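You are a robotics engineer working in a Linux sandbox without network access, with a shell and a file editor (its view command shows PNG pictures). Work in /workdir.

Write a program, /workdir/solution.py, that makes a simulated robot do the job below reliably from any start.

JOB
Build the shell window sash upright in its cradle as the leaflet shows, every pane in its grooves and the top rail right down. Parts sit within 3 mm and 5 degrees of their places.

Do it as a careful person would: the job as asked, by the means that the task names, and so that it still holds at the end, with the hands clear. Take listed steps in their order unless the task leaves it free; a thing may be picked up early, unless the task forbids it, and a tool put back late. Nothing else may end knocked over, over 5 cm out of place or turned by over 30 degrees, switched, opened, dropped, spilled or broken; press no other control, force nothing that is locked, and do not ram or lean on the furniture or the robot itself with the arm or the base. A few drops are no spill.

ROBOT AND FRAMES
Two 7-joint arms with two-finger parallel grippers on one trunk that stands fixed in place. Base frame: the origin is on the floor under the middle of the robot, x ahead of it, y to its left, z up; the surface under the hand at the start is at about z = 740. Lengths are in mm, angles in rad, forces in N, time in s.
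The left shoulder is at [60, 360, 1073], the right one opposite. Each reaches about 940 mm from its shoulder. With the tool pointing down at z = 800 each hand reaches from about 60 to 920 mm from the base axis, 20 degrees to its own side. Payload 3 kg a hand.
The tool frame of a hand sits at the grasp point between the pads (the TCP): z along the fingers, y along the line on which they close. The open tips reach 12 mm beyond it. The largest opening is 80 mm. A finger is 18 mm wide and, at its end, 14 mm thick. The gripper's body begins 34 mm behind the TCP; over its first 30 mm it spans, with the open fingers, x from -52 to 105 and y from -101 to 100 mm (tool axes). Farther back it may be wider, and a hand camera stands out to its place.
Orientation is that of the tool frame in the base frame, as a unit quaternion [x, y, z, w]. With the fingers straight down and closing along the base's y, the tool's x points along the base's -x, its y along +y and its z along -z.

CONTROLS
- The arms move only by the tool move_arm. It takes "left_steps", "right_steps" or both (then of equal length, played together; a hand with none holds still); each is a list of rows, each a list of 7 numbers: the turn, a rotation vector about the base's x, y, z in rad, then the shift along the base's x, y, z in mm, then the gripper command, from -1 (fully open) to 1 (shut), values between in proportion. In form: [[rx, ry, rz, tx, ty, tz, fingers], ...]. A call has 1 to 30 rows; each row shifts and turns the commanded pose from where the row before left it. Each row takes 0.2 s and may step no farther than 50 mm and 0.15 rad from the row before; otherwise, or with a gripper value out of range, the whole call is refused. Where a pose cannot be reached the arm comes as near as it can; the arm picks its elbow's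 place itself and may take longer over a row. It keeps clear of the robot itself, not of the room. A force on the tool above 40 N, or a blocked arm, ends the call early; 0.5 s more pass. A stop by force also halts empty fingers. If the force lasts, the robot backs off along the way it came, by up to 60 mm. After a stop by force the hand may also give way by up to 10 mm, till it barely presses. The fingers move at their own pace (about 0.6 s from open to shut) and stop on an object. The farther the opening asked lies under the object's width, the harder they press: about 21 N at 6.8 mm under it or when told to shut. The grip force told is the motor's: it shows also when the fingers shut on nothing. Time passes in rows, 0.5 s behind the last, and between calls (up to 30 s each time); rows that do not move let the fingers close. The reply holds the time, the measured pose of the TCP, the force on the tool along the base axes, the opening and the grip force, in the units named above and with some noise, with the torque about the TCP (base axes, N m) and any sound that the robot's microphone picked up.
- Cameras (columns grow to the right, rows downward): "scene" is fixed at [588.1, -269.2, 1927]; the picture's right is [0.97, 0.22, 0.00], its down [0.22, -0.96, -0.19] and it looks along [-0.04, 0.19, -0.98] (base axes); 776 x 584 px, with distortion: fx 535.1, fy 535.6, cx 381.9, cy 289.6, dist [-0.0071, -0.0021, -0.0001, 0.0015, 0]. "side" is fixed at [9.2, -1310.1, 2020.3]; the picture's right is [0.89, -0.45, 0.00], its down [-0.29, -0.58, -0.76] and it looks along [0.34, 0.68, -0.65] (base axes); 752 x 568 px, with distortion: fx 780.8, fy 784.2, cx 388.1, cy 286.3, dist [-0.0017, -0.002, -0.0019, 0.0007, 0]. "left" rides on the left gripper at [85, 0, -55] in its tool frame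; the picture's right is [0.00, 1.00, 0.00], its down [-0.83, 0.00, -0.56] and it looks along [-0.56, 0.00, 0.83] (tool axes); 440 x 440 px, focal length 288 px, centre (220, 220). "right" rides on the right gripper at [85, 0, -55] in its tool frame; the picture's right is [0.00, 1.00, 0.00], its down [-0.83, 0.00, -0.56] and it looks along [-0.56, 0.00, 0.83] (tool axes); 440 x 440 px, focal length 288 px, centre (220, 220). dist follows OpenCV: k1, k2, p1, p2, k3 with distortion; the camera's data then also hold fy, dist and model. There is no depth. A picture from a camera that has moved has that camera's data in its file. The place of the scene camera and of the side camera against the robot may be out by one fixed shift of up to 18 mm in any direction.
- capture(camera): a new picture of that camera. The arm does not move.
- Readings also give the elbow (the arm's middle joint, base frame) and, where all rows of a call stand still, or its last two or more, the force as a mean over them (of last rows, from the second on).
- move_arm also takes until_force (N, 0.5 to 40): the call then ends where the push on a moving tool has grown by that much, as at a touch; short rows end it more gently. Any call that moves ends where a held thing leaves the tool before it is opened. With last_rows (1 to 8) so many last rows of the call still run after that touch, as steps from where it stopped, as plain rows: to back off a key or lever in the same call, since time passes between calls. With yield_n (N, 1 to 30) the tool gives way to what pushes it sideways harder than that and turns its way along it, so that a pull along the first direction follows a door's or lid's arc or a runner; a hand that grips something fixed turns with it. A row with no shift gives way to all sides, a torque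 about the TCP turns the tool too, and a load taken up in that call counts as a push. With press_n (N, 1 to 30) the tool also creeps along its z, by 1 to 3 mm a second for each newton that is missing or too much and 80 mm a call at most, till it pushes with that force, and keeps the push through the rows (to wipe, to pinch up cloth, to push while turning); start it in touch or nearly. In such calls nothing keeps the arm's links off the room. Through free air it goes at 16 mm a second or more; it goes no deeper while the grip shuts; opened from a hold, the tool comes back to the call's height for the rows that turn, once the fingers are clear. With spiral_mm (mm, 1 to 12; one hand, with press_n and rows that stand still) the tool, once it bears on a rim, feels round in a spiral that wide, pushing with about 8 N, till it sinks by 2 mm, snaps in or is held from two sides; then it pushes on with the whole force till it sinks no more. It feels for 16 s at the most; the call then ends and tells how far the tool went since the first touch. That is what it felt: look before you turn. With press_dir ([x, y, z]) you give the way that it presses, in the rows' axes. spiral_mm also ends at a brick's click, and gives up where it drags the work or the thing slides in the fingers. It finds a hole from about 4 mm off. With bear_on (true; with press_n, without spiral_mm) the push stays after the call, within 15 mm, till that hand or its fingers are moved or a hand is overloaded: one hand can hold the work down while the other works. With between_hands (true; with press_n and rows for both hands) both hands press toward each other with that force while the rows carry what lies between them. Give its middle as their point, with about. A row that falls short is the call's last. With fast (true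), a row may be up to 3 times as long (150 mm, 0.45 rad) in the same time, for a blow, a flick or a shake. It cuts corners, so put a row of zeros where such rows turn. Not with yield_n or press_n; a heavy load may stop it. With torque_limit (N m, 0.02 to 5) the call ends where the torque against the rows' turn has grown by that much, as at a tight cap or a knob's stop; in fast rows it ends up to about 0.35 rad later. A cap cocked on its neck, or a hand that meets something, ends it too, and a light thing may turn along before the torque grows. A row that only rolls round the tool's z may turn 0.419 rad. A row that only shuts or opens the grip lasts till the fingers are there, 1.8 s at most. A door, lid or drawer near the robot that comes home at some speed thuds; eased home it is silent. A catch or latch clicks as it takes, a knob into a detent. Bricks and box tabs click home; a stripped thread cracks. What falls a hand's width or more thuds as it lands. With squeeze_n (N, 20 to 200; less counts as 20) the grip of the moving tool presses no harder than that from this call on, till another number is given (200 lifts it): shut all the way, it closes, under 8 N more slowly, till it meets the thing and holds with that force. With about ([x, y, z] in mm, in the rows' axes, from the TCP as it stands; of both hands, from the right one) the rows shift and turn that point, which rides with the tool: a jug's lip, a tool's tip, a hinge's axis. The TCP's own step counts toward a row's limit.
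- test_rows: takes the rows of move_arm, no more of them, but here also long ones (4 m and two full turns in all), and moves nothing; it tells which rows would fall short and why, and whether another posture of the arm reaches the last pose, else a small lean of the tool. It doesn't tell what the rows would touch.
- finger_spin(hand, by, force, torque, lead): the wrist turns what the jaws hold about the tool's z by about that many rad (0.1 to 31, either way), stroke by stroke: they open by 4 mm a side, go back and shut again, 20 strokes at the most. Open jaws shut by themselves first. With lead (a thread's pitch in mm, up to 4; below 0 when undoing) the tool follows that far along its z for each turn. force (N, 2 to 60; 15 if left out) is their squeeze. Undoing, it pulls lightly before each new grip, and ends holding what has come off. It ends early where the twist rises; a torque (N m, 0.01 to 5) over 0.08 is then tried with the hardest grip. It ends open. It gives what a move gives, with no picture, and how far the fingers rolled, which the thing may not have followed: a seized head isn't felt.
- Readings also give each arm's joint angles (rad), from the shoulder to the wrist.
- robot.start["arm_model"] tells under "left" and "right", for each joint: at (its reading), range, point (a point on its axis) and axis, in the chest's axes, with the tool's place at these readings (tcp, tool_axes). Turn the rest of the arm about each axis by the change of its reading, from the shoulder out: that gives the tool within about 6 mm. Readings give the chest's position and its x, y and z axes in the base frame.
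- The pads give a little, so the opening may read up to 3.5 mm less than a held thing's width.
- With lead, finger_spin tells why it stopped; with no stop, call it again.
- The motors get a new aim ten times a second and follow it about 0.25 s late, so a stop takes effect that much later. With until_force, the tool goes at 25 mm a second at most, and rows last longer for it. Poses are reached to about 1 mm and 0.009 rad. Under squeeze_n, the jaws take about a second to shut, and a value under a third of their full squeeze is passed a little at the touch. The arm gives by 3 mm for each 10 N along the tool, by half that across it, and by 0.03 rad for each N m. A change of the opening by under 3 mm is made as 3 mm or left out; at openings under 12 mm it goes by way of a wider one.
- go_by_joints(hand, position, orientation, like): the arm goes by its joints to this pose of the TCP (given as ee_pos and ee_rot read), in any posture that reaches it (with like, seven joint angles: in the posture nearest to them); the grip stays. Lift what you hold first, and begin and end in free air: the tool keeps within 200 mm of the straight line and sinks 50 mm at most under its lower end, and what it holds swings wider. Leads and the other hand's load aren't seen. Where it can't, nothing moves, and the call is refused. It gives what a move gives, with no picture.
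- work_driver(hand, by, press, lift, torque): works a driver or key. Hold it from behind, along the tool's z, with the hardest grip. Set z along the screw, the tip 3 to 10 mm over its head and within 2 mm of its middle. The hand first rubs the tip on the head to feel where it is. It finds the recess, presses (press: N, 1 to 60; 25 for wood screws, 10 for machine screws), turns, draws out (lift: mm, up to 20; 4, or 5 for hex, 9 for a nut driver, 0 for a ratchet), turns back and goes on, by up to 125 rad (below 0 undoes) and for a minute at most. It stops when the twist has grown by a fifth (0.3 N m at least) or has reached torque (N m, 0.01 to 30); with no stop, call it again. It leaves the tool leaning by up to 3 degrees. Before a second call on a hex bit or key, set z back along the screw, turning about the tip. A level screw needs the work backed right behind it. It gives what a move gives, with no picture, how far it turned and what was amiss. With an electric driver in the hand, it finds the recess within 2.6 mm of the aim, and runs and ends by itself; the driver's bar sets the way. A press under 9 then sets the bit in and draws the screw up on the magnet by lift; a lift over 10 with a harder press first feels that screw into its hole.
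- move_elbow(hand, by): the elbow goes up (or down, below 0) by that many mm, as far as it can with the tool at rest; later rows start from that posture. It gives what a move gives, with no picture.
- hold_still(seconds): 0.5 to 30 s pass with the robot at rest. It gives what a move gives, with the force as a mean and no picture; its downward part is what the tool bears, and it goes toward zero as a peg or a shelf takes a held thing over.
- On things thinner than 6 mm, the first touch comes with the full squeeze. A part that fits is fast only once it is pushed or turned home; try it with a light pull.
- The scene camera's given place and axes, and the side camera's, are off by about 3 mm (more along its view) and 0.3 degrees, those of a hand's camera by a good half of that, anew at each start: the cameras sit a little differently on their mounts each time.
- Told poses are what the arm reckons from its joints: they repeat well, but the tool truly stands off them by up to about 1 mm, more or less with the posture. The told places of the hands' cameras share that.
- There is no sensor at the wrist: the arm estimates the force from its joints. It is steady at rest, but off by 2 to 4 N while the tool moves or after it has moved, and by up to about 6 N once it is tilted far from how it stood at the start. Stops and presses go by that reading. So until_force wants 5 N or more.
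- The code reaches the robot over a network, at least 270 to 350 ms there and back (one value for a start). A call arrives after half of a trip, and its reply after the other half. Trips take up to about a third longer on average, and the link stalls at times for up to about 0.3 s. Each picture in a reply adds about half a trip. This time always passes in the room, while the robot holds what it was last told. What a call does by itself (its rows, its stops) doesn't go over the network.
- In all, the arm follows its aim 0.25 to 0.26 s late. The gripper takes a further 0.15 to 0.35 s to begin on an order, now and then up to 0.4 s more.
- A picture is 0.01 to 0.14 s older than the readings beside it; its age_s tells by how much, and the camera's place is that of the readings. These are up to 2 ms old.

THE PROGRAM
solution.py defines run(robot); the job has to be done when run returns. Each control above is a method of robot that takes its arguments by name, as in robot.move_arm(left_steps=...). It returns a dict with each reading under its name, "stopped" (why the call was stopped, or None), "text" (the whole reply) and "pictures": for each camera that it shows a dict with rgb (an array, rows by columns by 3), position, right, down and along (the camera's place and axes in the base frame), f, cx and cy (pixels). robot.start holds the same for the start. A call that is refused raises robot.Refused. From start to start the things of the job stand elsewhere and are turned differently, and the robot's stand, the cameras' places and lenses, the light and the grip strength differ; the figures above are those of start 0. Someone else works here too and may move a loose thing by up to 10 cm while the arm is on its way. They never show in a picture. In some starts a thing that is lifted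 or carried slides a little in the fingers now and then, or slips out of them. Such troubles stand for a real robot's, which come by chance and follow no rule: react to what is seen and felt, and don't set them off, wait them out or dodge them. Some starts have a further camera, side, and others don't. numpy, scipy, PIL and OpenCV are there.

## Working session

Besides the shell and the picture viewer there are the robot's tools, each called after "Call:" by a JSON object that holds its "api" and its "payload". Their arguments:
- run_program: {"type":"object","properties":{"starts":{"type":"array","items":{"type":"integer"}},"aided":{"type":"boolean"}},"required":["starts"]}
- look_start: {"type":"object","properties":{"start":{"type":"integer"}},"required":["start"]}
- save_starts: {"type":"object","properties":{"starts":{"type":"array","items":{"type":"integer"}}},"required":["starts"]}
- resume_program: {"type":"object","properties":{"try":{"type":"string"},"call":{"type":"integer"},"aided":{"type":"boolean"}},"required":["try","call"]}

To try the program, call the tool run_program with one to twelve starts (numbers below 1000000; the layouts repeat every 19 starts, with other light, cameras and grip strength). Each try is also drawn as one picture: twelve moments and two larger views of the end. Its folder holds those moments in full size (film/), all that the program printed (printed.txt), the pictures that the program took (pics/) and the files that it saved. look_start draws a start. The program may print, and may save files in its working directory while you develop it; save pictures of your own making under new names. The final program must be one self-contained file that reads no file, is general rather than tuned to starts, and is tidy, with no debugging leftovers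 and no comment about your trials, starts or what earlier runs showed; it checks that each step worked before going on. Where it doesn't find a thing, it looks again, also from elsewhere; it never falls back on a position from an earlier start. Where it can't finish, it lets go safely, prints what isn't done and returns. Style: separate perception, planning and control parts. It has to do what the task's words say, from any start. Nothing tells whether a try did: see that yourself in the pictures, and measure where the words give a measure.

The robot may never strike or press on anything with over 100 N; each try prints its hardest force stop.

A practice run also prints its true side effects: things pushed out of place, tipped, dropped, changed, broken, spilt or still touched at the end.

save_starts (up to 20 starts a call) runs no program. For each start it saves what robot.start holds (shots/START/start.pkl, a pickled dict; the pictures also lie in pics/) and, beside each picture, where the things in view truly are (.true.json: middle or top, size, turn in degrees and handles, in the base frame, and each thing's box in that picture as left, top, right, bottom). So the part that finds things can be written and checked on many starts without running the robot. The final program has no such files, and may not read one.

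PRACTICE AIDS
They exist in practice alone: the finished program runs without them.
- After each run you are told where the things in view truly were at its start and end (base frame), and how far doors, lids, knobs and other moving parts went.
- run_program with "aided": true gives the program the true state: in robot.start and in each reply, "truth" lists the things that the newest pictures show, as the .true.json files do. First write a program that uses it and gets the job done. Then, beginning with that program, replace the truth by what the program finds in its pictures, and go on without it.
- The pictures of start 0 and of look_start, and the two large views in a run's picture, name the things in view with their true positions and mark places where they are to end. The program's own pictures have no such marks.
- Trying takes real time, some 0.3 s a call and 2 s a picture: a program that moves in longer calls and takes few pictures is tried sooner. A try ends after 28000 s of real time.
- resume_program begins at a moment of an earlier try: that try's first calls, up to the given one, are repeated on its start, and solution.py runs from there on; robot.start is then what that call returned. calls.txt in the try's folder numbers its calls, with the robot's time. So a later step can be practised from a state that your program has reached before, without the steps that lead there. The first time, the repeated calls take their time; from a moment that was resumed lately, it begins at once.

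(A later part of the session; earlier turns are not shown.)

```bash
cd /workdir && cat src/20_fit.py src/21_find.py
```

```text
# =============================================================================
# Perception: pictures and the fitting of shapes to their edges
# =============================================================================

CAMERA_IN_TOOL = shift(85, 0, -55) @ turn(y=-np.arctan2(0.5607, 0.828)) @ turn(z=np.pi / 2)


class View:
    """A picture, the pose of its camera, and what stands in front of the lens."""

    def __init__(self, picture, mount=np.eye(4), opening=None):
        told = np.eye(4)
        told[:3] = np.column_stack([picture[key] for key in ("right", "down", "along", "position")])
        told[:3, :3] = Rotation.from_matrix(told[:3, :3]).as_matrix()
        self.pose = told @ mount
        self.tool = told @ inverse(CAMERA_IN_TOOL)
        self.focal = np.array([picture["f"], picture.get("fy", picture["f"])])
        self.centre = np.array([picture["cx"], picture["cy"]]) - 0.5
        self.rgb = picture["rgb"].astype(np.float32)
        self.smooth = cv2.GaussianBlur(self.rgb, (0, 0), 0.6)
        self.size = np.array(self.rgb.shape[1::-1])
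        self.screens = [] if opening is None else [(fingers_shape(round(opening)), self.tool)]

    @property
    def eye(self):
        return self.pose[:3, 3]

    def move(self, correction):
        """Corrects the camera's pose, and with it that of the hand that bears it."""
        self.screens = [(shape, correction @ pose if pose is self.tool else pose) for shape, pose in self.screens]
        self.pose, self.tool = correction @ self.pose, correction @ self.tool

    def project(self, points):
        local = apply(inverse(self.pose), points)
        return local[..., :2] / np.maximum(local[..., 2:], 1.0) * self.focal + self.centre

    def rays(self, pixels):
        flat = (np.asarray(pixels, float) - self.centre) / self.focal
        return np.concatenate([flat, np.ones_like(flat[..., :1])], -1) @ self.pose[:3, :3].T

    def on_level(self, pixels, z):
        rays = self.rays(pixels)
        return self.eye + rays * ((z - self.eye[2]) / np.minimum(rays[..., 2:], -1e-3))

    def sees(self, points, screens=(), border=3):
        """Which points are in the picture and behind none of the (shape, pose) screens."""
        pixels = self.project(points)
        seen = ((pixels > border) & (pixels < self.size - 1 - border)).all(1)
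        seen &= (points - self.eye) @ self.pose[:3, 2] > 10
        for shape, pose in list(screens) + self.screens:
            if seen.any():
                back = inverse(pose)
                seen[seen] = ~shape.hides(apply(back, self.eye), apply(back, points[seen]))
        return seen

    def clear(self, screens=()):
        """An image that is 0 on the screens and along the border, and rises to 1 off them."""
        mask = np.ones(self.rgb.shape[:2], np.uint8)
        for shape, pose in list(screens) + self.screens:
            for solid in shape.solids:
                solid = apply(pose, solid)
                if ((solid - self.eye) @ self.pose[:3, 2]).max() > 10:
                    outline = np.clip(self.project(solid), -20000, 20000).astype(np.int32)
                    cv2.fillConvexPoly(mask, cv2.convexHull(outline), 0)
        mask[[0, -1]] = mask[:, [0, -1]] = 0
        return np.clip((cv2.distanceTransform(mask, cv2.DIST_L2, 3) - 3) / 20, 0, 1)

    def sample(self, image, pixels):
        pixels = pixels.astype(np.float32)
        return cv2.remap(image, pixels[..., 0], pixels[..., 1], cv2.INTER_LINEAR, borderMode=cv2.BORDER_REPLICATE)


class Probes:
    """Short scans across the edges that a shape at a pose should show in a view."""

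    STEP = 0.5

    def __init__(self, shape, pose, view, screens, reach):
        points = apply(pose, shape.points)
        keep = np.flatnonzero(view.sees(points, [(shape, pose)] + list(screens)))
        pixels = view.project(points[keep])
        along = view.project(points[keep] + 0.2 * shape.tangents[keep] @ pose[:3, :3].T) - pixels
        along /= norm(along, axis=1, keepdims=True) + 1e-9
        normals = along[:, ::-1] * (1, -1)
        chosen = self.uncrowded(pixels, normals)
        self.local, self.pixels, self.normals = shape.points[keep][chosen], pixels[chosen], normals[chosen]
        self.count = len(chosen)
        self.offsets = np.arange(-reach, reach + 0.01, self.STEP)
        self.slopes = np.zeros((self.count, 6))
        self.strength = np.zeros((self.count, len(self.offsets)), np.float32)
        if self.count:
            for axis, size in enumerate((0.1, 0.1, 0.1, 0.001, 0.001, 0.001)):
                moved = view.project(apply(pose @ twist(np.eye(6)[axis] * size), self.local))
                self.slopes[:, axis] = ((moved - self.pixels) * self.normals).sum(1) / size
            self.strength = self.scan(view, along[chosen])

    @staticmethod
    def uncrowded(pixels, normals):
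        """Spread out probes that have no second edge running close beside them."""
        if not len(pixels):
            return np.zeros(0, int)
        first, second = cKDTree(pixels).query_pairs(3.0, output_type="ndarray").T
        gap = np.abs(((pixels[first] - pixels[second]) * normals[first]).sum(1))
        close = (gap > 0.8) & (gap < 2.2) & (np.abs((normals[first] * normals[second]).sum(1)) > 0.9)
        free = np.setdiff1d(np.arange(len(pixels)), np.r_[first[close], second[close]])
        return free[np.unique((pixels[free] / 2.5).astype(int), axis=0, return_index=True)[1]]

    def scan(self, view, along):
        """The relative change of colour across the edge, at each offset."""
        steps = np.arange(-2, len(self.offsets) + 2) * self.STEP + self.offsets[0]
        line = self.pixels[:, None] + steps[:, None] * self.normals[:, None]
        colour = sum(view.sample(view.smooth, line + side * along[:, None]) for side in (-1.2, 0, 1.2)) / 3
        change = norm(colour[:, 3:-1] - colour[:, 1:-3], axis=2)
        return change / (0.25 * cv2.blur(colour.mean(2), (9, 1))[:, 2:-2] + 25)


class Fit:
    """Where a shape was found, and how well the pictures bear that out."""

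    def __init__(self, pose, support=0.0, count=0, spread=None):
        self.pose, self.support, self.count, self.spread = pose, support, count, spread

    @property
    def merit(self):
        return self.support * self.count ** 0.3

    def good(self, support=0.55, count=25):
        return self.support >= support and self.count >= count


def edge_peaks(strength):
    """Edge candidates along the scans: their weights and their sub-step offsets."""
    left, middle, right = strength[:, :-2], strength[:, 1:-1], strength[:, 2:]
    nearby = cv2.dilate(strength, np.ones((1, 11), np.uint8))[:, 1:-1]
    peak = (middle > left) & (middle >= right) & (middle > 0.055) & (middle > 0.4 * nearby)
    weight = np.where(peak, middle / (middle + 0.12), 0).astype(np.float32)
    fraction = np.where(peak, 0.5 * (left - right) / np.minimum(left - 2 * middle + right, -1e-6), 0)
    return np.pad(weight, ((0, 0), (1, 1))), np.pad(fraction, ((0, 0), (1, 1)))


def best_shift(slopes, weight, sigma):
    """Searches, coarse to fine, for the change of pose that puts most probes on edges."""
    rng = np.random.default_rng(0)
    some = rng.permutation(len(slopes))[:400]
    slopes, weight = slopes[some], weight[some]
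    middle, rows = weight.shape[1] // 2, np.arange(len(some))
    pixel = 1 / (np.sqrt((slopes ** 2).mean(0)) + 1e-6)
    tries = np.vstack([np.zeros(6), rng.normal(size=(3000, 6)) * sigma * 1.3])
    for blur in (2.5, 1.6, 1.0, 0.7):
        taps = np.exp(-0.5 * (np.arange(-12, 13) * Probes.STEP / blur) ** 2)
        padded = np.pad(weight, ((0, 0), (12, 12)))
        field = np.max([tap * padded[:, k:k + weight.shape[1]] for k, tap in enumerate(taps)], axis=0)
        index = np.clip(np.rint(tries @ slopes.T / Probes.STEP).astype(int) + middle, 0, 2 * middle)
        score = field[rows, index].mean(1) - 0.002 * ((tries / (sigma + 1e-9)) ** 2).sum(1)
        best = tries[np.argsort(-score)[:60]]
        jitter = rng.normal(size=(1200, 6)) * np.minimum(0.5 * sigma, 0.5 * blur * pixel)
        tries = np.vstack([best, np.repeat(best, 20, axis=0) + jitter])
    return best[0]


def match_edges(probes):
    """The offset of the nearest edge at each probe, and its weight (0 for none)."""
    weight, fraction = edge_peaks(np.vstack([p.strength for p in probes]))
    offsets = probes[0].offsets
    pick = (weight * np.exp(-0.5 * (offsets / 1.3) ** 2)).argmax(1)
    rows = np.arange(len(pick))
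    return offsets[pick] + fraction[rows, pick] * Probes.STEP, weight[rows, pick]


def fit_shape(shape, guess, sigma, views, screens=(), search=True):
    """Fits a shape to edges.  sigma: how far off the guess may be, in its own axes (mm, degrees)."""
    sigma = np.r_[sigma[:3], deg(sigma[3:])].astype(float)

    def probe(pose, reach):
        return [Probes(shape, pose, view, screens, reach) for view in views]

    pose = guess
    probes = probe(pose, 3)
    if sum(p.count for p in probes) < 8:
        return Fit(guess)
    if search:
        swing = np.sqrt(((np.vstack([p.slopes for p in probes]) * sigma) ** 2).sum(1))
        probes = probe(pose, int(np.clip(3 * np.percentile(swing, 90), 4, 45)))
        weight = edge_peaks(np.vstack([p.strength for p in probes]))[0]
        pose = pose @ twist(best_shift(np.vstack([p.slopes for p in probes]), weight, sigma))
    prior = np.diag(1 / (sigma + 1e-6) ** 2)
    for scale in (1.2, 0.8, 0.6, 0.5, 0.5):
        probes = probe(pose, 4)
        slopes = np.vstack([p.slopes for p in probes])
        if len(slopes) < 8:
            return Fit(guess)
        miss, weight = match_edges(probes)
        trust = 0.5 * weight / (1 + (miss / scale) ** 2) ** 2
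        normal = slopes.T @ (slopes * trust[:, None]) + prior
        pose = pose @ twist(np.linalg.solve(normal, slopes.T @ (trust * miss) - prior @ difference(guess, pose)))
    support = np.mean((weight > 0) & (np.abs(miss) < 0.9))
    return Fit(pose, support, len(slopes), np.sqrt(np.diag(np.linalg.inv(normal))))



def camera_mount(picture, opening):
    """How a hand's camera sits off its told place, from where it sees the open fingers."""
    edges = np.array([
        [(10.86, 13.03, -4.01), (10.95, 12.88, 7.99)], [(11.03, 7.99, -3.99), (10.74, 8.02, 8.01)],
        [(7.78, 8.8, 11.0), (7.77, 12.5, 10.94)], [(7.65, 1.01, 10.75), (7.9, 7.5, 10.87)],
        [(-8.75, 0.51, -5.01), (-8.85, 6.5, -5.13)], [(8.0, 6.68, -6.84), (-8.0, 6.75, -6.75)],
        [(10.78, 13.99, -6.22), (11.81, 18.44, -14.23)], [(-6.73, 6.61, -6.33), (-7.14, 11.95, -16.35)],
        [(11.53, 5.72, -6.42), (11.6, 12.35, -16.42)]])
    fingers = Shape([box(0.01, 0.01, 0.01)], mirrored(edges + (0, opening / 2, 0), "y"), 0.7)
    view = View(picture)
    fit = fit_shape(fingers, view.tool, (2, 2, 2, 0.15, 0.15, 0.15), [view])
    return inverse(CAMERA_IN_TOOL) @ inverse(fit.pose) @ view.tool @ CAMERA_IN_TOOL if fit.good() else np.eye(4)


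# =============================================================================
# Perception: finding things on the table
# =============================================================================

WORK_AREA = (250.0, -720.0), (1020.0, 620.0)


def warmth(rgb):
    """High on the sash's wood, against the table and the grey fixtures."""
    return np.log(np.maximum(rgb[..., 0] - 0.6 * rgb[..., 1] - 0.4 * rgb[..., 2], 0) + 8)


def paleness(rgb):
    """High on the grey fixtures and the leaflet, against the table and the wood."""
    return np.log(np.maximum(rgb[..., 2] - 0.45 * rgb[..., 0], 0) + 8)


def box_pairs(x, y):
    """Points just inside a rectangle's outline, and their partners just outside it."""
    inset = min(0.5 * y, 7.0)
    along = np.linspace(-1, 1, int(np.clip(x / 11, 4, 10))) * (x - 8)
    across = np.linspace(-1, 1, 3) * (y - inset)
    inner = [(a, s * (y - inset)) for a in along for s in SIGNS] + [(s * (x - 7), a) for a in across for s in SIGNS]
    outer = [(a, s * (y + 8)) for a in along for s in SIGNS] + [(s * (x + 8), a) for a in across for s in SIGNS]
    return np.array([inner, outer])


class Chart:
    """One measure of colour from several views, laid onto a level plane."""

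    CELL = 3.0

    def __init__(self, views, measure, area, z, screens=()):
        self.low = np.array(area[0], float)
        xs, ys = (np.arange(a, b, self.CELL) for a, b in zip(*area))
        self.points = np.stack([*np.meshgrid(xs, ys, indexing="ij"), np.full((len(xs), len(ys)), z)], -1)
        total, weight = np.zeros((2, len(xs), len(ys)))
        for view in views:
            rays, pixels = self.points - view.eye, view.project(self.points)
            trust = view.sample(view.clear(screens), pixels) * (rays @ view.pose[:3, 2] > 20)
            trust *= (rays[..., 2] / norm(rays, axis=2)) ** 6 * (view.focal[0] / rays[..., 2]) ** 4
            total += trust * view.sample(measure(cv2.GaussianBlur(view.rgb, (0, 0), 1.0)), pixels)
            weight += trust
        self.value = np.where(weight > 1e-5, total / (weight + 1e-12), np.nan).astype(np.float32)

    def blank(self, thing, margin=4.0):
        """Forgets what lies within a thing's outline."""
        cells = (apply(thing.pose, thing.shape.corners)[:, 1::-1] - self.low[::-1]) / self.CELL
        outline = cv2.convexHull(np.rint(cells).astype(np.int32))
        mask = np.zeros(self.value.shape, np.uint8)
        cv2.fillConvexPoly(mask, outline, 1)
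        cv2.polylines(mask, [outline], True, 1, int(2 * margin / self.CELL) + 1)
        self.value[mask > 0] = np.nan

    def outlines(self, pairs, headings, contrast, least=0.35):
        """Level poses at which the inner points of the pairs outshine the outer ones, best first."""
        pad = int(norm(pairs, axis=2).max() / self.CELL) + 2
        padded = np.pad(self.value / contrast, pad, constant_values=np.nan)
        rows, columns = self.value.shape
        best, best_heading = np.zeros((2, rows, columns), np.float32)
        for angle in headings:
            cells = np.rint(pairs @ turn(z=angle)[:2, :2].T / self.CELL).astype(int) + pad
            score = np.zeros_like(best)
            for (i, j), (k, m) in zip(*cells):
                step = padded[i:i + rows, j:j + columns] - padded[k:k + rows, m:m + columns]
                cv2.patchNaNs(step, 0.1)
                score += np.tanh(step)
            best_heading[score > best] = angle
            best = np.maximum(best, score)
        peaks = np.argwhere((best >= cv2.dilate(best, np.ones((7, 7), np.uint8))) & (best > least * pairs.shape[1]))
        peaks = sorted(map(tuple, peaks), key=lambda cell: -best[cell])
        return [shift(*self.points[cell][:2], TABLE) @ turn(z=float(best_heading[cell])) for cell in peaks]


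def level_sigma(pose, slide, spin, lift=0.5):
    """The sigma of a thing that rests on one face: it slides and spins only."""
    up = np.abs(pose[2, :3]) > 0.7
    return np.r_[np.where(up, lift, slide), np.where(up, spin, 0.1)]


def find_fixtures(views):
    """The leaflet, the cradle and the rack, as far as they are found."""
    chart = Chart(views, paleness, WORK_AREA, TABLE + 13)
    edge = np.linspace(-195, 195, 10)
    leaflet = np.array([[(9, y) for y in edge] + [(x, s * 198) for x in (8, 16, 24) for s in SIGNS],
                        [(-10, y) for y in edge] + [(x, s * 232) for x in (8, 16, 24) for s in SIGNS]])
    found = {}
    for kind, pairs, headings, contrast in (("leaflet", leaflet, np.arange(-20, 21, 2), 1.5),
                                            ("cradle", box_pairs(198, 42), np.arange(60, 121, 2), 0.4),
                                            ("rack", box_pairs(90, 106), np.arange(0, 180, 3), 0.4)):
        screens = screens_of(found.values())
        guesses = chart.outlines(pairs, deg(headings), contrast)[:3]
        fits = [fit_shape(SHAPES[kind], guess, level_sigma(guess, 5, 1.5), views, screens) for guess in guesses]
        fit = max(fits, key=lambda one: one.support, default=None)
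        if fit and fit.good(0.35):
            found[kind] = Thing(kind, spot_of(fit.pose))
            chart.blank(found[kind])
    return found


def shows_groove(shape, pose, views, screens):
    """Whether a dark line runs along the middle of a lying part's upper face."""
    along = np.linspace(-1, 1, 30) * 0.85 * min(shape.high[0], 65)
    dips = []
    for view in views:
        points = apply(pose, corners(along, np.linspace(-6, 6, 13), shape.high[2:]))
        seen = view.sees(points, screens).reshape(30, 13).all(1)
        if seen.sum() > 8:
            profile = np.median(view.sample(view.smooth[..., 0], view.project(points).reshape(30, 13, 2))[seen], axis=0)
            dips.append(profile[3:-3].min() / min(profile[:4].max(), profile[-4:].max()))
    return min(dips, default=0.0) < 0.9


def fit_lying(kind, spot, views, screens, slide=4.0):
    """Fits a wooden part as lying at a spot of the table, with a groove up or else a side."""
    shape = SHAPES[kind]
    spin = np.degrees(0.4 * slide / shape.high[0]) + 1
    guess = raised(spot, shape.high[2])
    fit = fit_shape(shape, guess, level_sigma(guess, slide, spin), views, screens)
    if not shows_groove(shape, fit.pose, views, screens):
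        guess = raised(spot, shape.high[1]) @ turn(x=np.pi / 2)
        fit = max(fit, fit_shape(shape, guess, level_sigma(guess, slide, spin), views, screens), key=lambda f: f.support)
    return fit


def spot_of(pose):
    return shift(*pose[:2, 3], TABLE) @ turn(z=heading(pose))


def find_wood(views, wanted, known, area=WORK_AREA):
    """Finds wooden parts of the wanted kinds (a list, with repeats) apart from the known things."""
    wanted, found = list(wanted), []
    tall = [thing for thing in known if thing.top > TABLE + 60]
    chart = Chart(views, warmth, area, TABLE + 17, screens_of(tall))
    for thing in known:
        if thing not in tall:
            chart.blank(thing, 0 if thing.kind in ("cradle", "rack") else 4)
    for kinds, half, step in ((("rail",), (176, 13), 2), (("stile", "mullion"), (93, 11), 4), (("bar",), (30, 10), 12)):
        if not set(kinds) & set(wanted):
            continue
        tried, fits = [], []
        for spot in chart.outlines(box_pairs(*half), deg(np.arange(0, 180, step)), 0.6):
            if len(tried) < sum(map(wanted.count, kinds)) + 2 and not any(overlaps(spot, other, half) for other in tried):
                tried.append(spot)
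                fits += [(kind, fit_lying(kind, spot, views, screens_of(known + found))) for kind in kinds if kind in wanted]
        for kind, fit in sorted(fits, key=lambda pair: -pair[1].support):
            if kind in wanted and fit.good(0.5, 20) and not any(overlaps(fit.pose, other.pose, half) for other in found):
                wanted.remove(kind)
                found.append(Thing(kind, fit.pose))
                chart.blank(found[-1])
    return found


def overlaps(pose, other, half):
    along, across = np.abs((pose[:2, 3] - other[:2, 3]) @ turn(z=heading(other))[:2, :2])
    return along < 1.5 * half[0] and across < 14
```

```bash
cd /workdir && cat src/22_track.py src/30_arm.py
```

```text
# =============================================================================
# Perception: a closer look at things whose place is about known
# =============================================================================

def upright_pane(pose):
    """A pane that leans in the rack as it will hang in the fingers: plumb under its top edge."""
    return shift(*apply(pose, (0, 0, PANE_HALF))) @ turn(z=heading(pose)) @ shift(z=-PANE_HALF)


def look_closer(thing, views, things, slide=2.5):
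    """Fits a loose part again near where it is believed to be."""
    screens = screens_of(things, thing)
    if thing.kind == "pane":
        fit = fit_shape(thing.shape, thing.pose, (2, 1.5, 0.4, 1.5, 0.2, 0.5), views, screens)
        fit.pose = upright_pane(fit.pose)
        return fit
    spin = np.degrees(0.4 * slide / thing.shape.high[0]) + 1
    return fit_shape(thing.shape, thing.pose, level_sigma(thing.pose, slide, spin), views, screens)


def fit_held(part, guess, tool, views, screens):
    """Fits a part in a hand, which can only have slid and turned between the flat pads."""
    across = np.abs(guess[:3, :3].T @ tool[:3, 1]) > 0.7

    def fit(pose, slide, some):
        return fit_shape(part.shape, pose, np.r_[np.where(across, 1.0, slide), np.where(across, 0.8 * slide, 0.4)], some, screens)

    fits = [fit(guess, 2.0, views), fit(fit(guess, 7.0, views[:1]).pose, 1.5, views)]
    return max(fits, key=lambda one: one.merit)


def align_view(view, sash, pose, screens):
    """Sets a view's camera right against the sash.  Tells whether that worked."""
    fit = fit_shape(sash, pose, (1.5, 1.5, 1.5, 0.15, 0.15, 0.2), [view], screens)
    if fit.good(0.5, 80):
        view.move(pose @ inverse(fit.pose))
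    return fit.good(0.5, 80)


def colours(view, points):
    return view.sample(view.smooth, view.project(points)[None])[0]


def likeness(part, pose, view, screens, wood):
    """How much of a pane's or a bar's face, were it at the pose, has its colour.  wood: the sash's colour."""
    if part.kind == "pane":
        points = corners(np.linspace(-20, 20, 9), (0,), np.linspace(-23, 23, 16))
    else:
        front = np.sign(apply(inverse(pose), view.eye)[1])
        section = [(10, z) for z in np.linspace(-6, 6, 7)] + [(7, 7), (4, 7)]
        points = [(x, front * y, z) for x in np.linspace(-25, 25, 14) for y, z in section]
    points = apply(pose, points)
    points = points[view.sees(points, screens)]
    if len(points) < 30:
        return 0.0
    if part.kind == "bar":
        return np.mean(warmth(colours(view, points)) > warmth(wood) - 0.35)
    above, below = (paleness(colours(view, points + (0, 0, by))) for by in (2.5, -2.5))
    return np.mean((np.minimum(above, below) > paleness(wood) + 0.45) & (np.abs(above - below) < 0.2))


def height_by_colour(part, most, view, screens, wood):
    """About how far a pane or a bar stands above its place; None if it is not seen on the way there."""
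    heights = np.arange(0, most, 2.0)
    shares = np.array([likeness(part, raised(part.pose, by), view, screens, wood) for by in heights])
    if shares.max() < 0.75:
        return None
    first = np.argmax(shares >= 0.75)
    return heights[first + (0 if part.kind == "pane" else shares[first:first + 4].argmax())]


def height_by_edges(part, heights, view, screens):
    """How far the highest end of a wooden part stands above its place; None if it is at none of the heights."""
    up, across = np.abs(part.pose[2, :3]) > 0.7, np.arange(3) == 1
    sigma = np.r_[np.where(up, 5.0 if up[0] else 2.5, 0.6), np.where(across, 1.0, 0.2)]
    best = None
    for by in heights:
        fit = fit_shape(part.shape, raised(part.pose, by), sigma, [view], screens)
        best = fit if best is None or fit.merit > best.merit else best
        if best.good(0.75, 12):
            break
    if not best.good(0.55, 12):
        return None
    return (apply(best.pose, part.shape.corners) - apply(part.pose, part.shape.corners))[:, 2].max()


def height_above(part, most, view, things):
    """How far a built part stands above its place; None if it is not seen on the way there."""
    screens = screens_of(things, part)
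    if part.kind not in ("pane", "bar"):
        return height_by_edges(part, np.arange(0, most, 8.0), view, screens)
    frame = np.vstack([apply(thing.pose, thing.shape.skin) for thing in things
                       if thing.kind in ("stile", "mullion") and thing.top > TABLE + 100])
    frame = frame[view.sees(frame, screens)]
    height = height_by_colour(part, most, view, screens, np.median(colours(view, frame), axis=0)) if len(frame) else None
    if height is None or part.kind == "pane":
        return height
    closer = height_by_edges(part, [height], view, screens)
    return height if closer is None or abs(closer - height) > 5 else closer


# =============================================================================
# Planning: the arms and the room they have
# =============================================================================

SIDES = ("left", "right")
OUTWARD = {"left": 1, "right": -1}


def other_side(side):
    return "left" if side == "right" else "right"


def tool_pose(position, yaw=0.0, tilt=0.0):
    """The tool pointing down, then tilted so that its camera rises, then turned about the vertical."""
    return shift(*position) @ turn(z=yaw) @ turn(y=tilt) @ DOWN


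def yaw_of(tool):
    return np.arctan2(-tool[0, 1], tool[1, 1])


class Arm:
    """The kinematics of one arm."""

    MARGIN = 0.1
    BALLS = np.array([70.0] * 4 + [66.0] * 2 + [64.0] * 3 + [50.0] * 2 + [57.0] * 3)

    def __init__(self, start, side):
        model = start["arm_model"][side]
        chest = np.array(start["chest position"])
        self.at = np.array(model["at"])
        self.low, self.high = np.array(model["range"]).T
        self.low[3] = 0.5
        self.axes = np.array(model["axis"]) / norm(model["axis"], axis=1, keepdims=True)
        self.points = np.array(model["point"]) + chest
        self.home = shift(*(chest + model["tcp"]))
        self.home[:3, :3] = Rotation.from_matrix(np.array(model["tool_axes"]).T).as_matrix()
        self.twists = np.zeros((7, 4, 4))
        self.twists[:, :3, :3] = np.cross(np.eye(3), self.axes[:, None])
        self.twists[:, :3, 3] = np.cross(self.points, self.axes)
        self.squares = self.twists @ self.twists
        self.outward = OUTWARD[side]
        self.rest = tool_pose((260, 520 * self.outward, 1080))
        self.hub = 480.0, 100.0 * self.outward

    def forward(self, joints):
        """The tool's pose, and each joint's axis and place."""
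        angles = (joints - self.at)[:, None, None]
        frames = np.eye(4) + np.sin(angles) * self.twists + (1 - np.cos(angles)) * self.squares
        for k in range(1, 7):
            frames[k] = frames[k - 1] @ frames[k]
        axes = np.einsum("kij,kj->ki", frames[:, :3, :3], self.axes)
        points = np.einsum("kij,kj->ki", frames[:, :3, :3], self.points) + frames[:, :3, 3]
        return frames[6] @ self.home, axes, points

    def settle(self, joints, target, free, rounds):
        """Turns the free joints as little as may be till the tool is at the target; None if it can't."""
        joints = joints.copy()
        for _ in range(rounds):
            tool, axes, points = self.forward(joints)
            error = np.r_[(target[:3, 3] - tool[:3, 3]) / 1000, rotvec(target[:3, :3] @ tool[:3, :3].T)]
            if norm(error) < 1e-3:
                return joints
            arms = (tool[:3, 3] - points) / 1000
            slopes = np.hstack([axes[:, [1, 2, 0]] * arms[:, [2, 0, 1]] - axes[:, [2, 0, 1]] * arms[:, [1, 2, 0]], axes])[free]
            step = slopes @ np.linalg.solve(slopes.T @ slopes + 1e-5 * np.eye(6), error)
            joints[free] += step * min(1.0, 0.5 / np.abs(step).max())
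        return None

    def slack(self, joints):
        """How far the joints are from their nearest stop."""
        return -1.0 if joints is None else np.min(np.minimum(joints - self.low, self.high - joints) - self.MARGIN)

    def posture(self, target):
        """The joints, elbow up, that put the tool at the target; None if it is out of reach."""
        reach = target[:3, 3] - 207 * target[:3, 2] - self.points[0]
        if norm(reach) > 810:
            return None
        bearing = np.arctan2(reach[1], reach[0])
        guess = np.array([bearing * self.axes[0, 2], 0.2, 0.0, 2.0, 0.0, 0.9, wrap(bearing - yaw_of(target))])
        joints = self.settle(guess, target, [0, 1, 3, 4, 5, 6], 16)
        if joints is not None:
            middle = (self.low[6] + self.high[6]) / 2
            joints[6] = middle + wrap(joints[6] - middle)
        return joints if self.slack(joints) > 0 and joints[5] > -0.1 else None

    def track(self, joints, poses):
        """The joints that the arm takes along the poses; None if it would run into a stop."""
        least, track = min(self.slack(joints) - 0.02, 0.0), []
        for pose in poses:
            previous, joints = joints, self.settle(joints, pose, slice(None), 5)
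            if self.slack(joints) < least or np.abs(joints - previous).max() > 0.45:
                return None
            track.append(joints)
        return track

    def passage(self, joints, start, *stops):
        """The joints after going to the first stop, were little in the way, and straight on to the others; None if it can't."""
        up, near = moved_to(start, z=max(start[2, 3], stops[0][2, 3] + 40)), raised(stops[0], 15)
        middles = [up, near], [up, *self.at_hub(up, raised(near, 25)), near]
        for middle, long_way in itertools.product(middles, (False, True)):
            legs = chain([start, *middle, *stops])
            track = self.track(joints, [pose for a, b in legs for pose in line(a, b, long_way=long_way)])
            if track:
                return track[-1]
        return None

    def at_hub(self, *poses):
        """The poses moved to where the arm turns its tool most freely."""
        return [moved_to(pose, *self.hub) for pose in poses]

    def balls(self, joints):
        """The middles of the balls that hold the arm from its shoulder to its wrist."""
        _, axes, points = self.forward(joints)
        forearm = [(-365, 0), (-295, 0), (-220, 0), (-150, 50), (-75, 80), (0, 88), (0, 40), (0, -10)]
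        return np.vstack([np.linspace(points[0], points[2], 4), points[3] + np.outer((-55, 55), axes[3]),
                          points[4] - self.outward * np.array(forearm) @ axes[4:6]])


class Room:
    """What a hand has to keep clear of: things, the table, the wall and the other arm."""

    FAR = 40.0

    def __init__(self, things, wall, other_hand=None, other_balls=None):
        self.clouds = [apply(thing.pose, thing.shape.skin) for thing in things]
        if other_hand is not None:
            self.clouds.append(apply(other_hand, hand_shape(80).skin))
        self.lows = np.array([cloud.min(0) for cloud in self.clouds])
        self.highs = np.array([cloud.max(0) for cloud in self.clouds])
        self.wall, self.other_balls = wall, other_balls

    def tall(self):
        points = np.vstack(self.clouds)
        return cKDTree(np.vstack([points[points[:, 2] > TABLE + 40], (0, 0, 0)]))

    def gap(self, shape, pose, table=True):
        """The room left round a shape.  The table counts as a little lower than it is."""
        outline = apply(pose, shape.corners)
        low, high = outline.min(0), outline.max(0)
        gap = min(self.FAR, self.wall - high[0], low[2] - TABLE + 5 if table else self.FAR)
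        near = np.flatnonzero(((self.lows < high + gap) & (self.highs > low - gap)).all(1))
        back = inverse(pose)
        if len(near):
            points = np.vstack([self.clouds[k] for k in near])
            points = points[((points > low - gap) & (points < high + gap)).all(1)]
            gap = shape.distance(apply(back, points)).min(initial=gap)
        if self.other_balls is not None:
            gap = min(gap, (shape.distance(apply(back, self.other_balls)) - Arm.BALLS).min())
        return gap

    def arm_gap(self, balls):
        gaps = np.minimum(self.tall.query(balls, distance_upper_bound=130)[0], balls[:, 2] - TABLE - 40)
        gaps = np.minimum(gaps, self.wall - balls[:, 0])
        if self.other_balls is not None:
            gaps = np.minimum(gaps, (norm(balls[:, None] - self.other_balls, axis=2) - Arm.BALLS).min(1))
        return (gaps - Arm.BALLS).min()


def line(start, end, step=40.0, swing=0.13, long_way=False):
    """Poses from the start (left out) to the end; the turn about the vertical may go the long way round."""
    yaw = wrap(yaw_of(end) - yaw_of(start))
    yaw -= 2 * np.pi * np.sign(yaw) * (long_way and abs(yaw) > 0.3)
    lean = rotvec(inverse(start) @ turn(z=-yaw) @ end)
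    count = int(max(norm(end[:3, 3] - start[:3, 3]) / step, (abs(yaw) + norm(lean)) / swing)) + 1
    poses = []
    for share in np.arange(1, count + 1) / count:
        poses.append(turn(z=share * yaw) @ start @ turn(*(share * lean)))
        poses[-1][:3, 3] = start[:3, 3] + share * (end[:3, 3] - start[:3, 3])
    return poses


def moved_to(pose, x=None, y=None, z=None):
    pose = pose.copy()
    pose[:3, 3] = [old if new is None else new for old, new in zip(pose[:3, 3], (x, y, z))]
    return pose


def routes(arm, start, end, lane):
    """Chains of poses from the start to the end: over the top, along the lane in front of the sash, or by the hub."""
    chains = []
    for rise in (0, 40, 90, 150, 220, 300):
        height = max(start[2, 3], end[2, 3]) + rise
        up, down = moved_to(start, z=height), moved_to(end, z=height)
        near = raised(end, 10)
        chains += [[up, down], [up, moved_to(up, x=lane), moved_to(down, x=lane), down],
                   [up, moved_to(down, x=lane), down], [up, moved_to(up, x=lane), down],
                   [up, moved_to(down, x=lane), moved_to(near, x=lane), near],
                   [up, moved_to(up, x=lane), moved_to(down, x=lane), moved_to(near, x=lane), near],
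                   [raised(start, rise), raised(end, rise)], [up, *arm.at_hub(up, down), down],
                   [up, *arm.at_hub(up, down), near], [up, *arm.at_hub(up, raised(end, rise)), near], [up, near]]
    chains = [[start] + middle + [end] for middle in chains]
    return sorted(chains, key=lambda poses: sum(norm((b - a)[:3, 3]) + 20 for a, b in chain(poses)))


def find_route(arm, joints, start, end, room, bodies, lane):
    """Poses that take the tool to the end with the bodies, (shape, pose in the tool), clear of the room."""
    def gap(pose):
        return min(room.gap(shape, pose @ place) for shape, place in bodies)

    tight = [min(gap(pose) - 1.5, 4.0) for pose in (start, end)]
    if tight[1] < -1.5:
        return None
    for wide, long_way in itertools.product((18.0, 9.0), (False, True)):
        for points in routes(arm, start, end, lane):
            poses, needs = [], []
            for a, b in chain(points):
                if norm(a - b) > 0.01:
                    leg = line(a, b, long_way=long_way)
                    straight = norm((a - b)[:3, :3]) < 0.01
                    leaving = straight and norm((b - start)[:2, 3]) < 1
                    arriving = straight and norm((a - end)[1:3, 3]) < 11 or straight and norm((a - end)[:2, 3]) < 1
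                    poses += leg + leg[-1:]
                    needs += [tight[0] if leaving else tight[1] if arriving else wide] * (len(leg) + 1)
            if all(gap(pose) >= need for pose, need in zip(poses, needs)):
                track = arm.track(joints, poses)
                if track is not None and all(room.arm_gap(arm.balls(q)) > wide / 2 for q in track):
                    return poses
    return None
```

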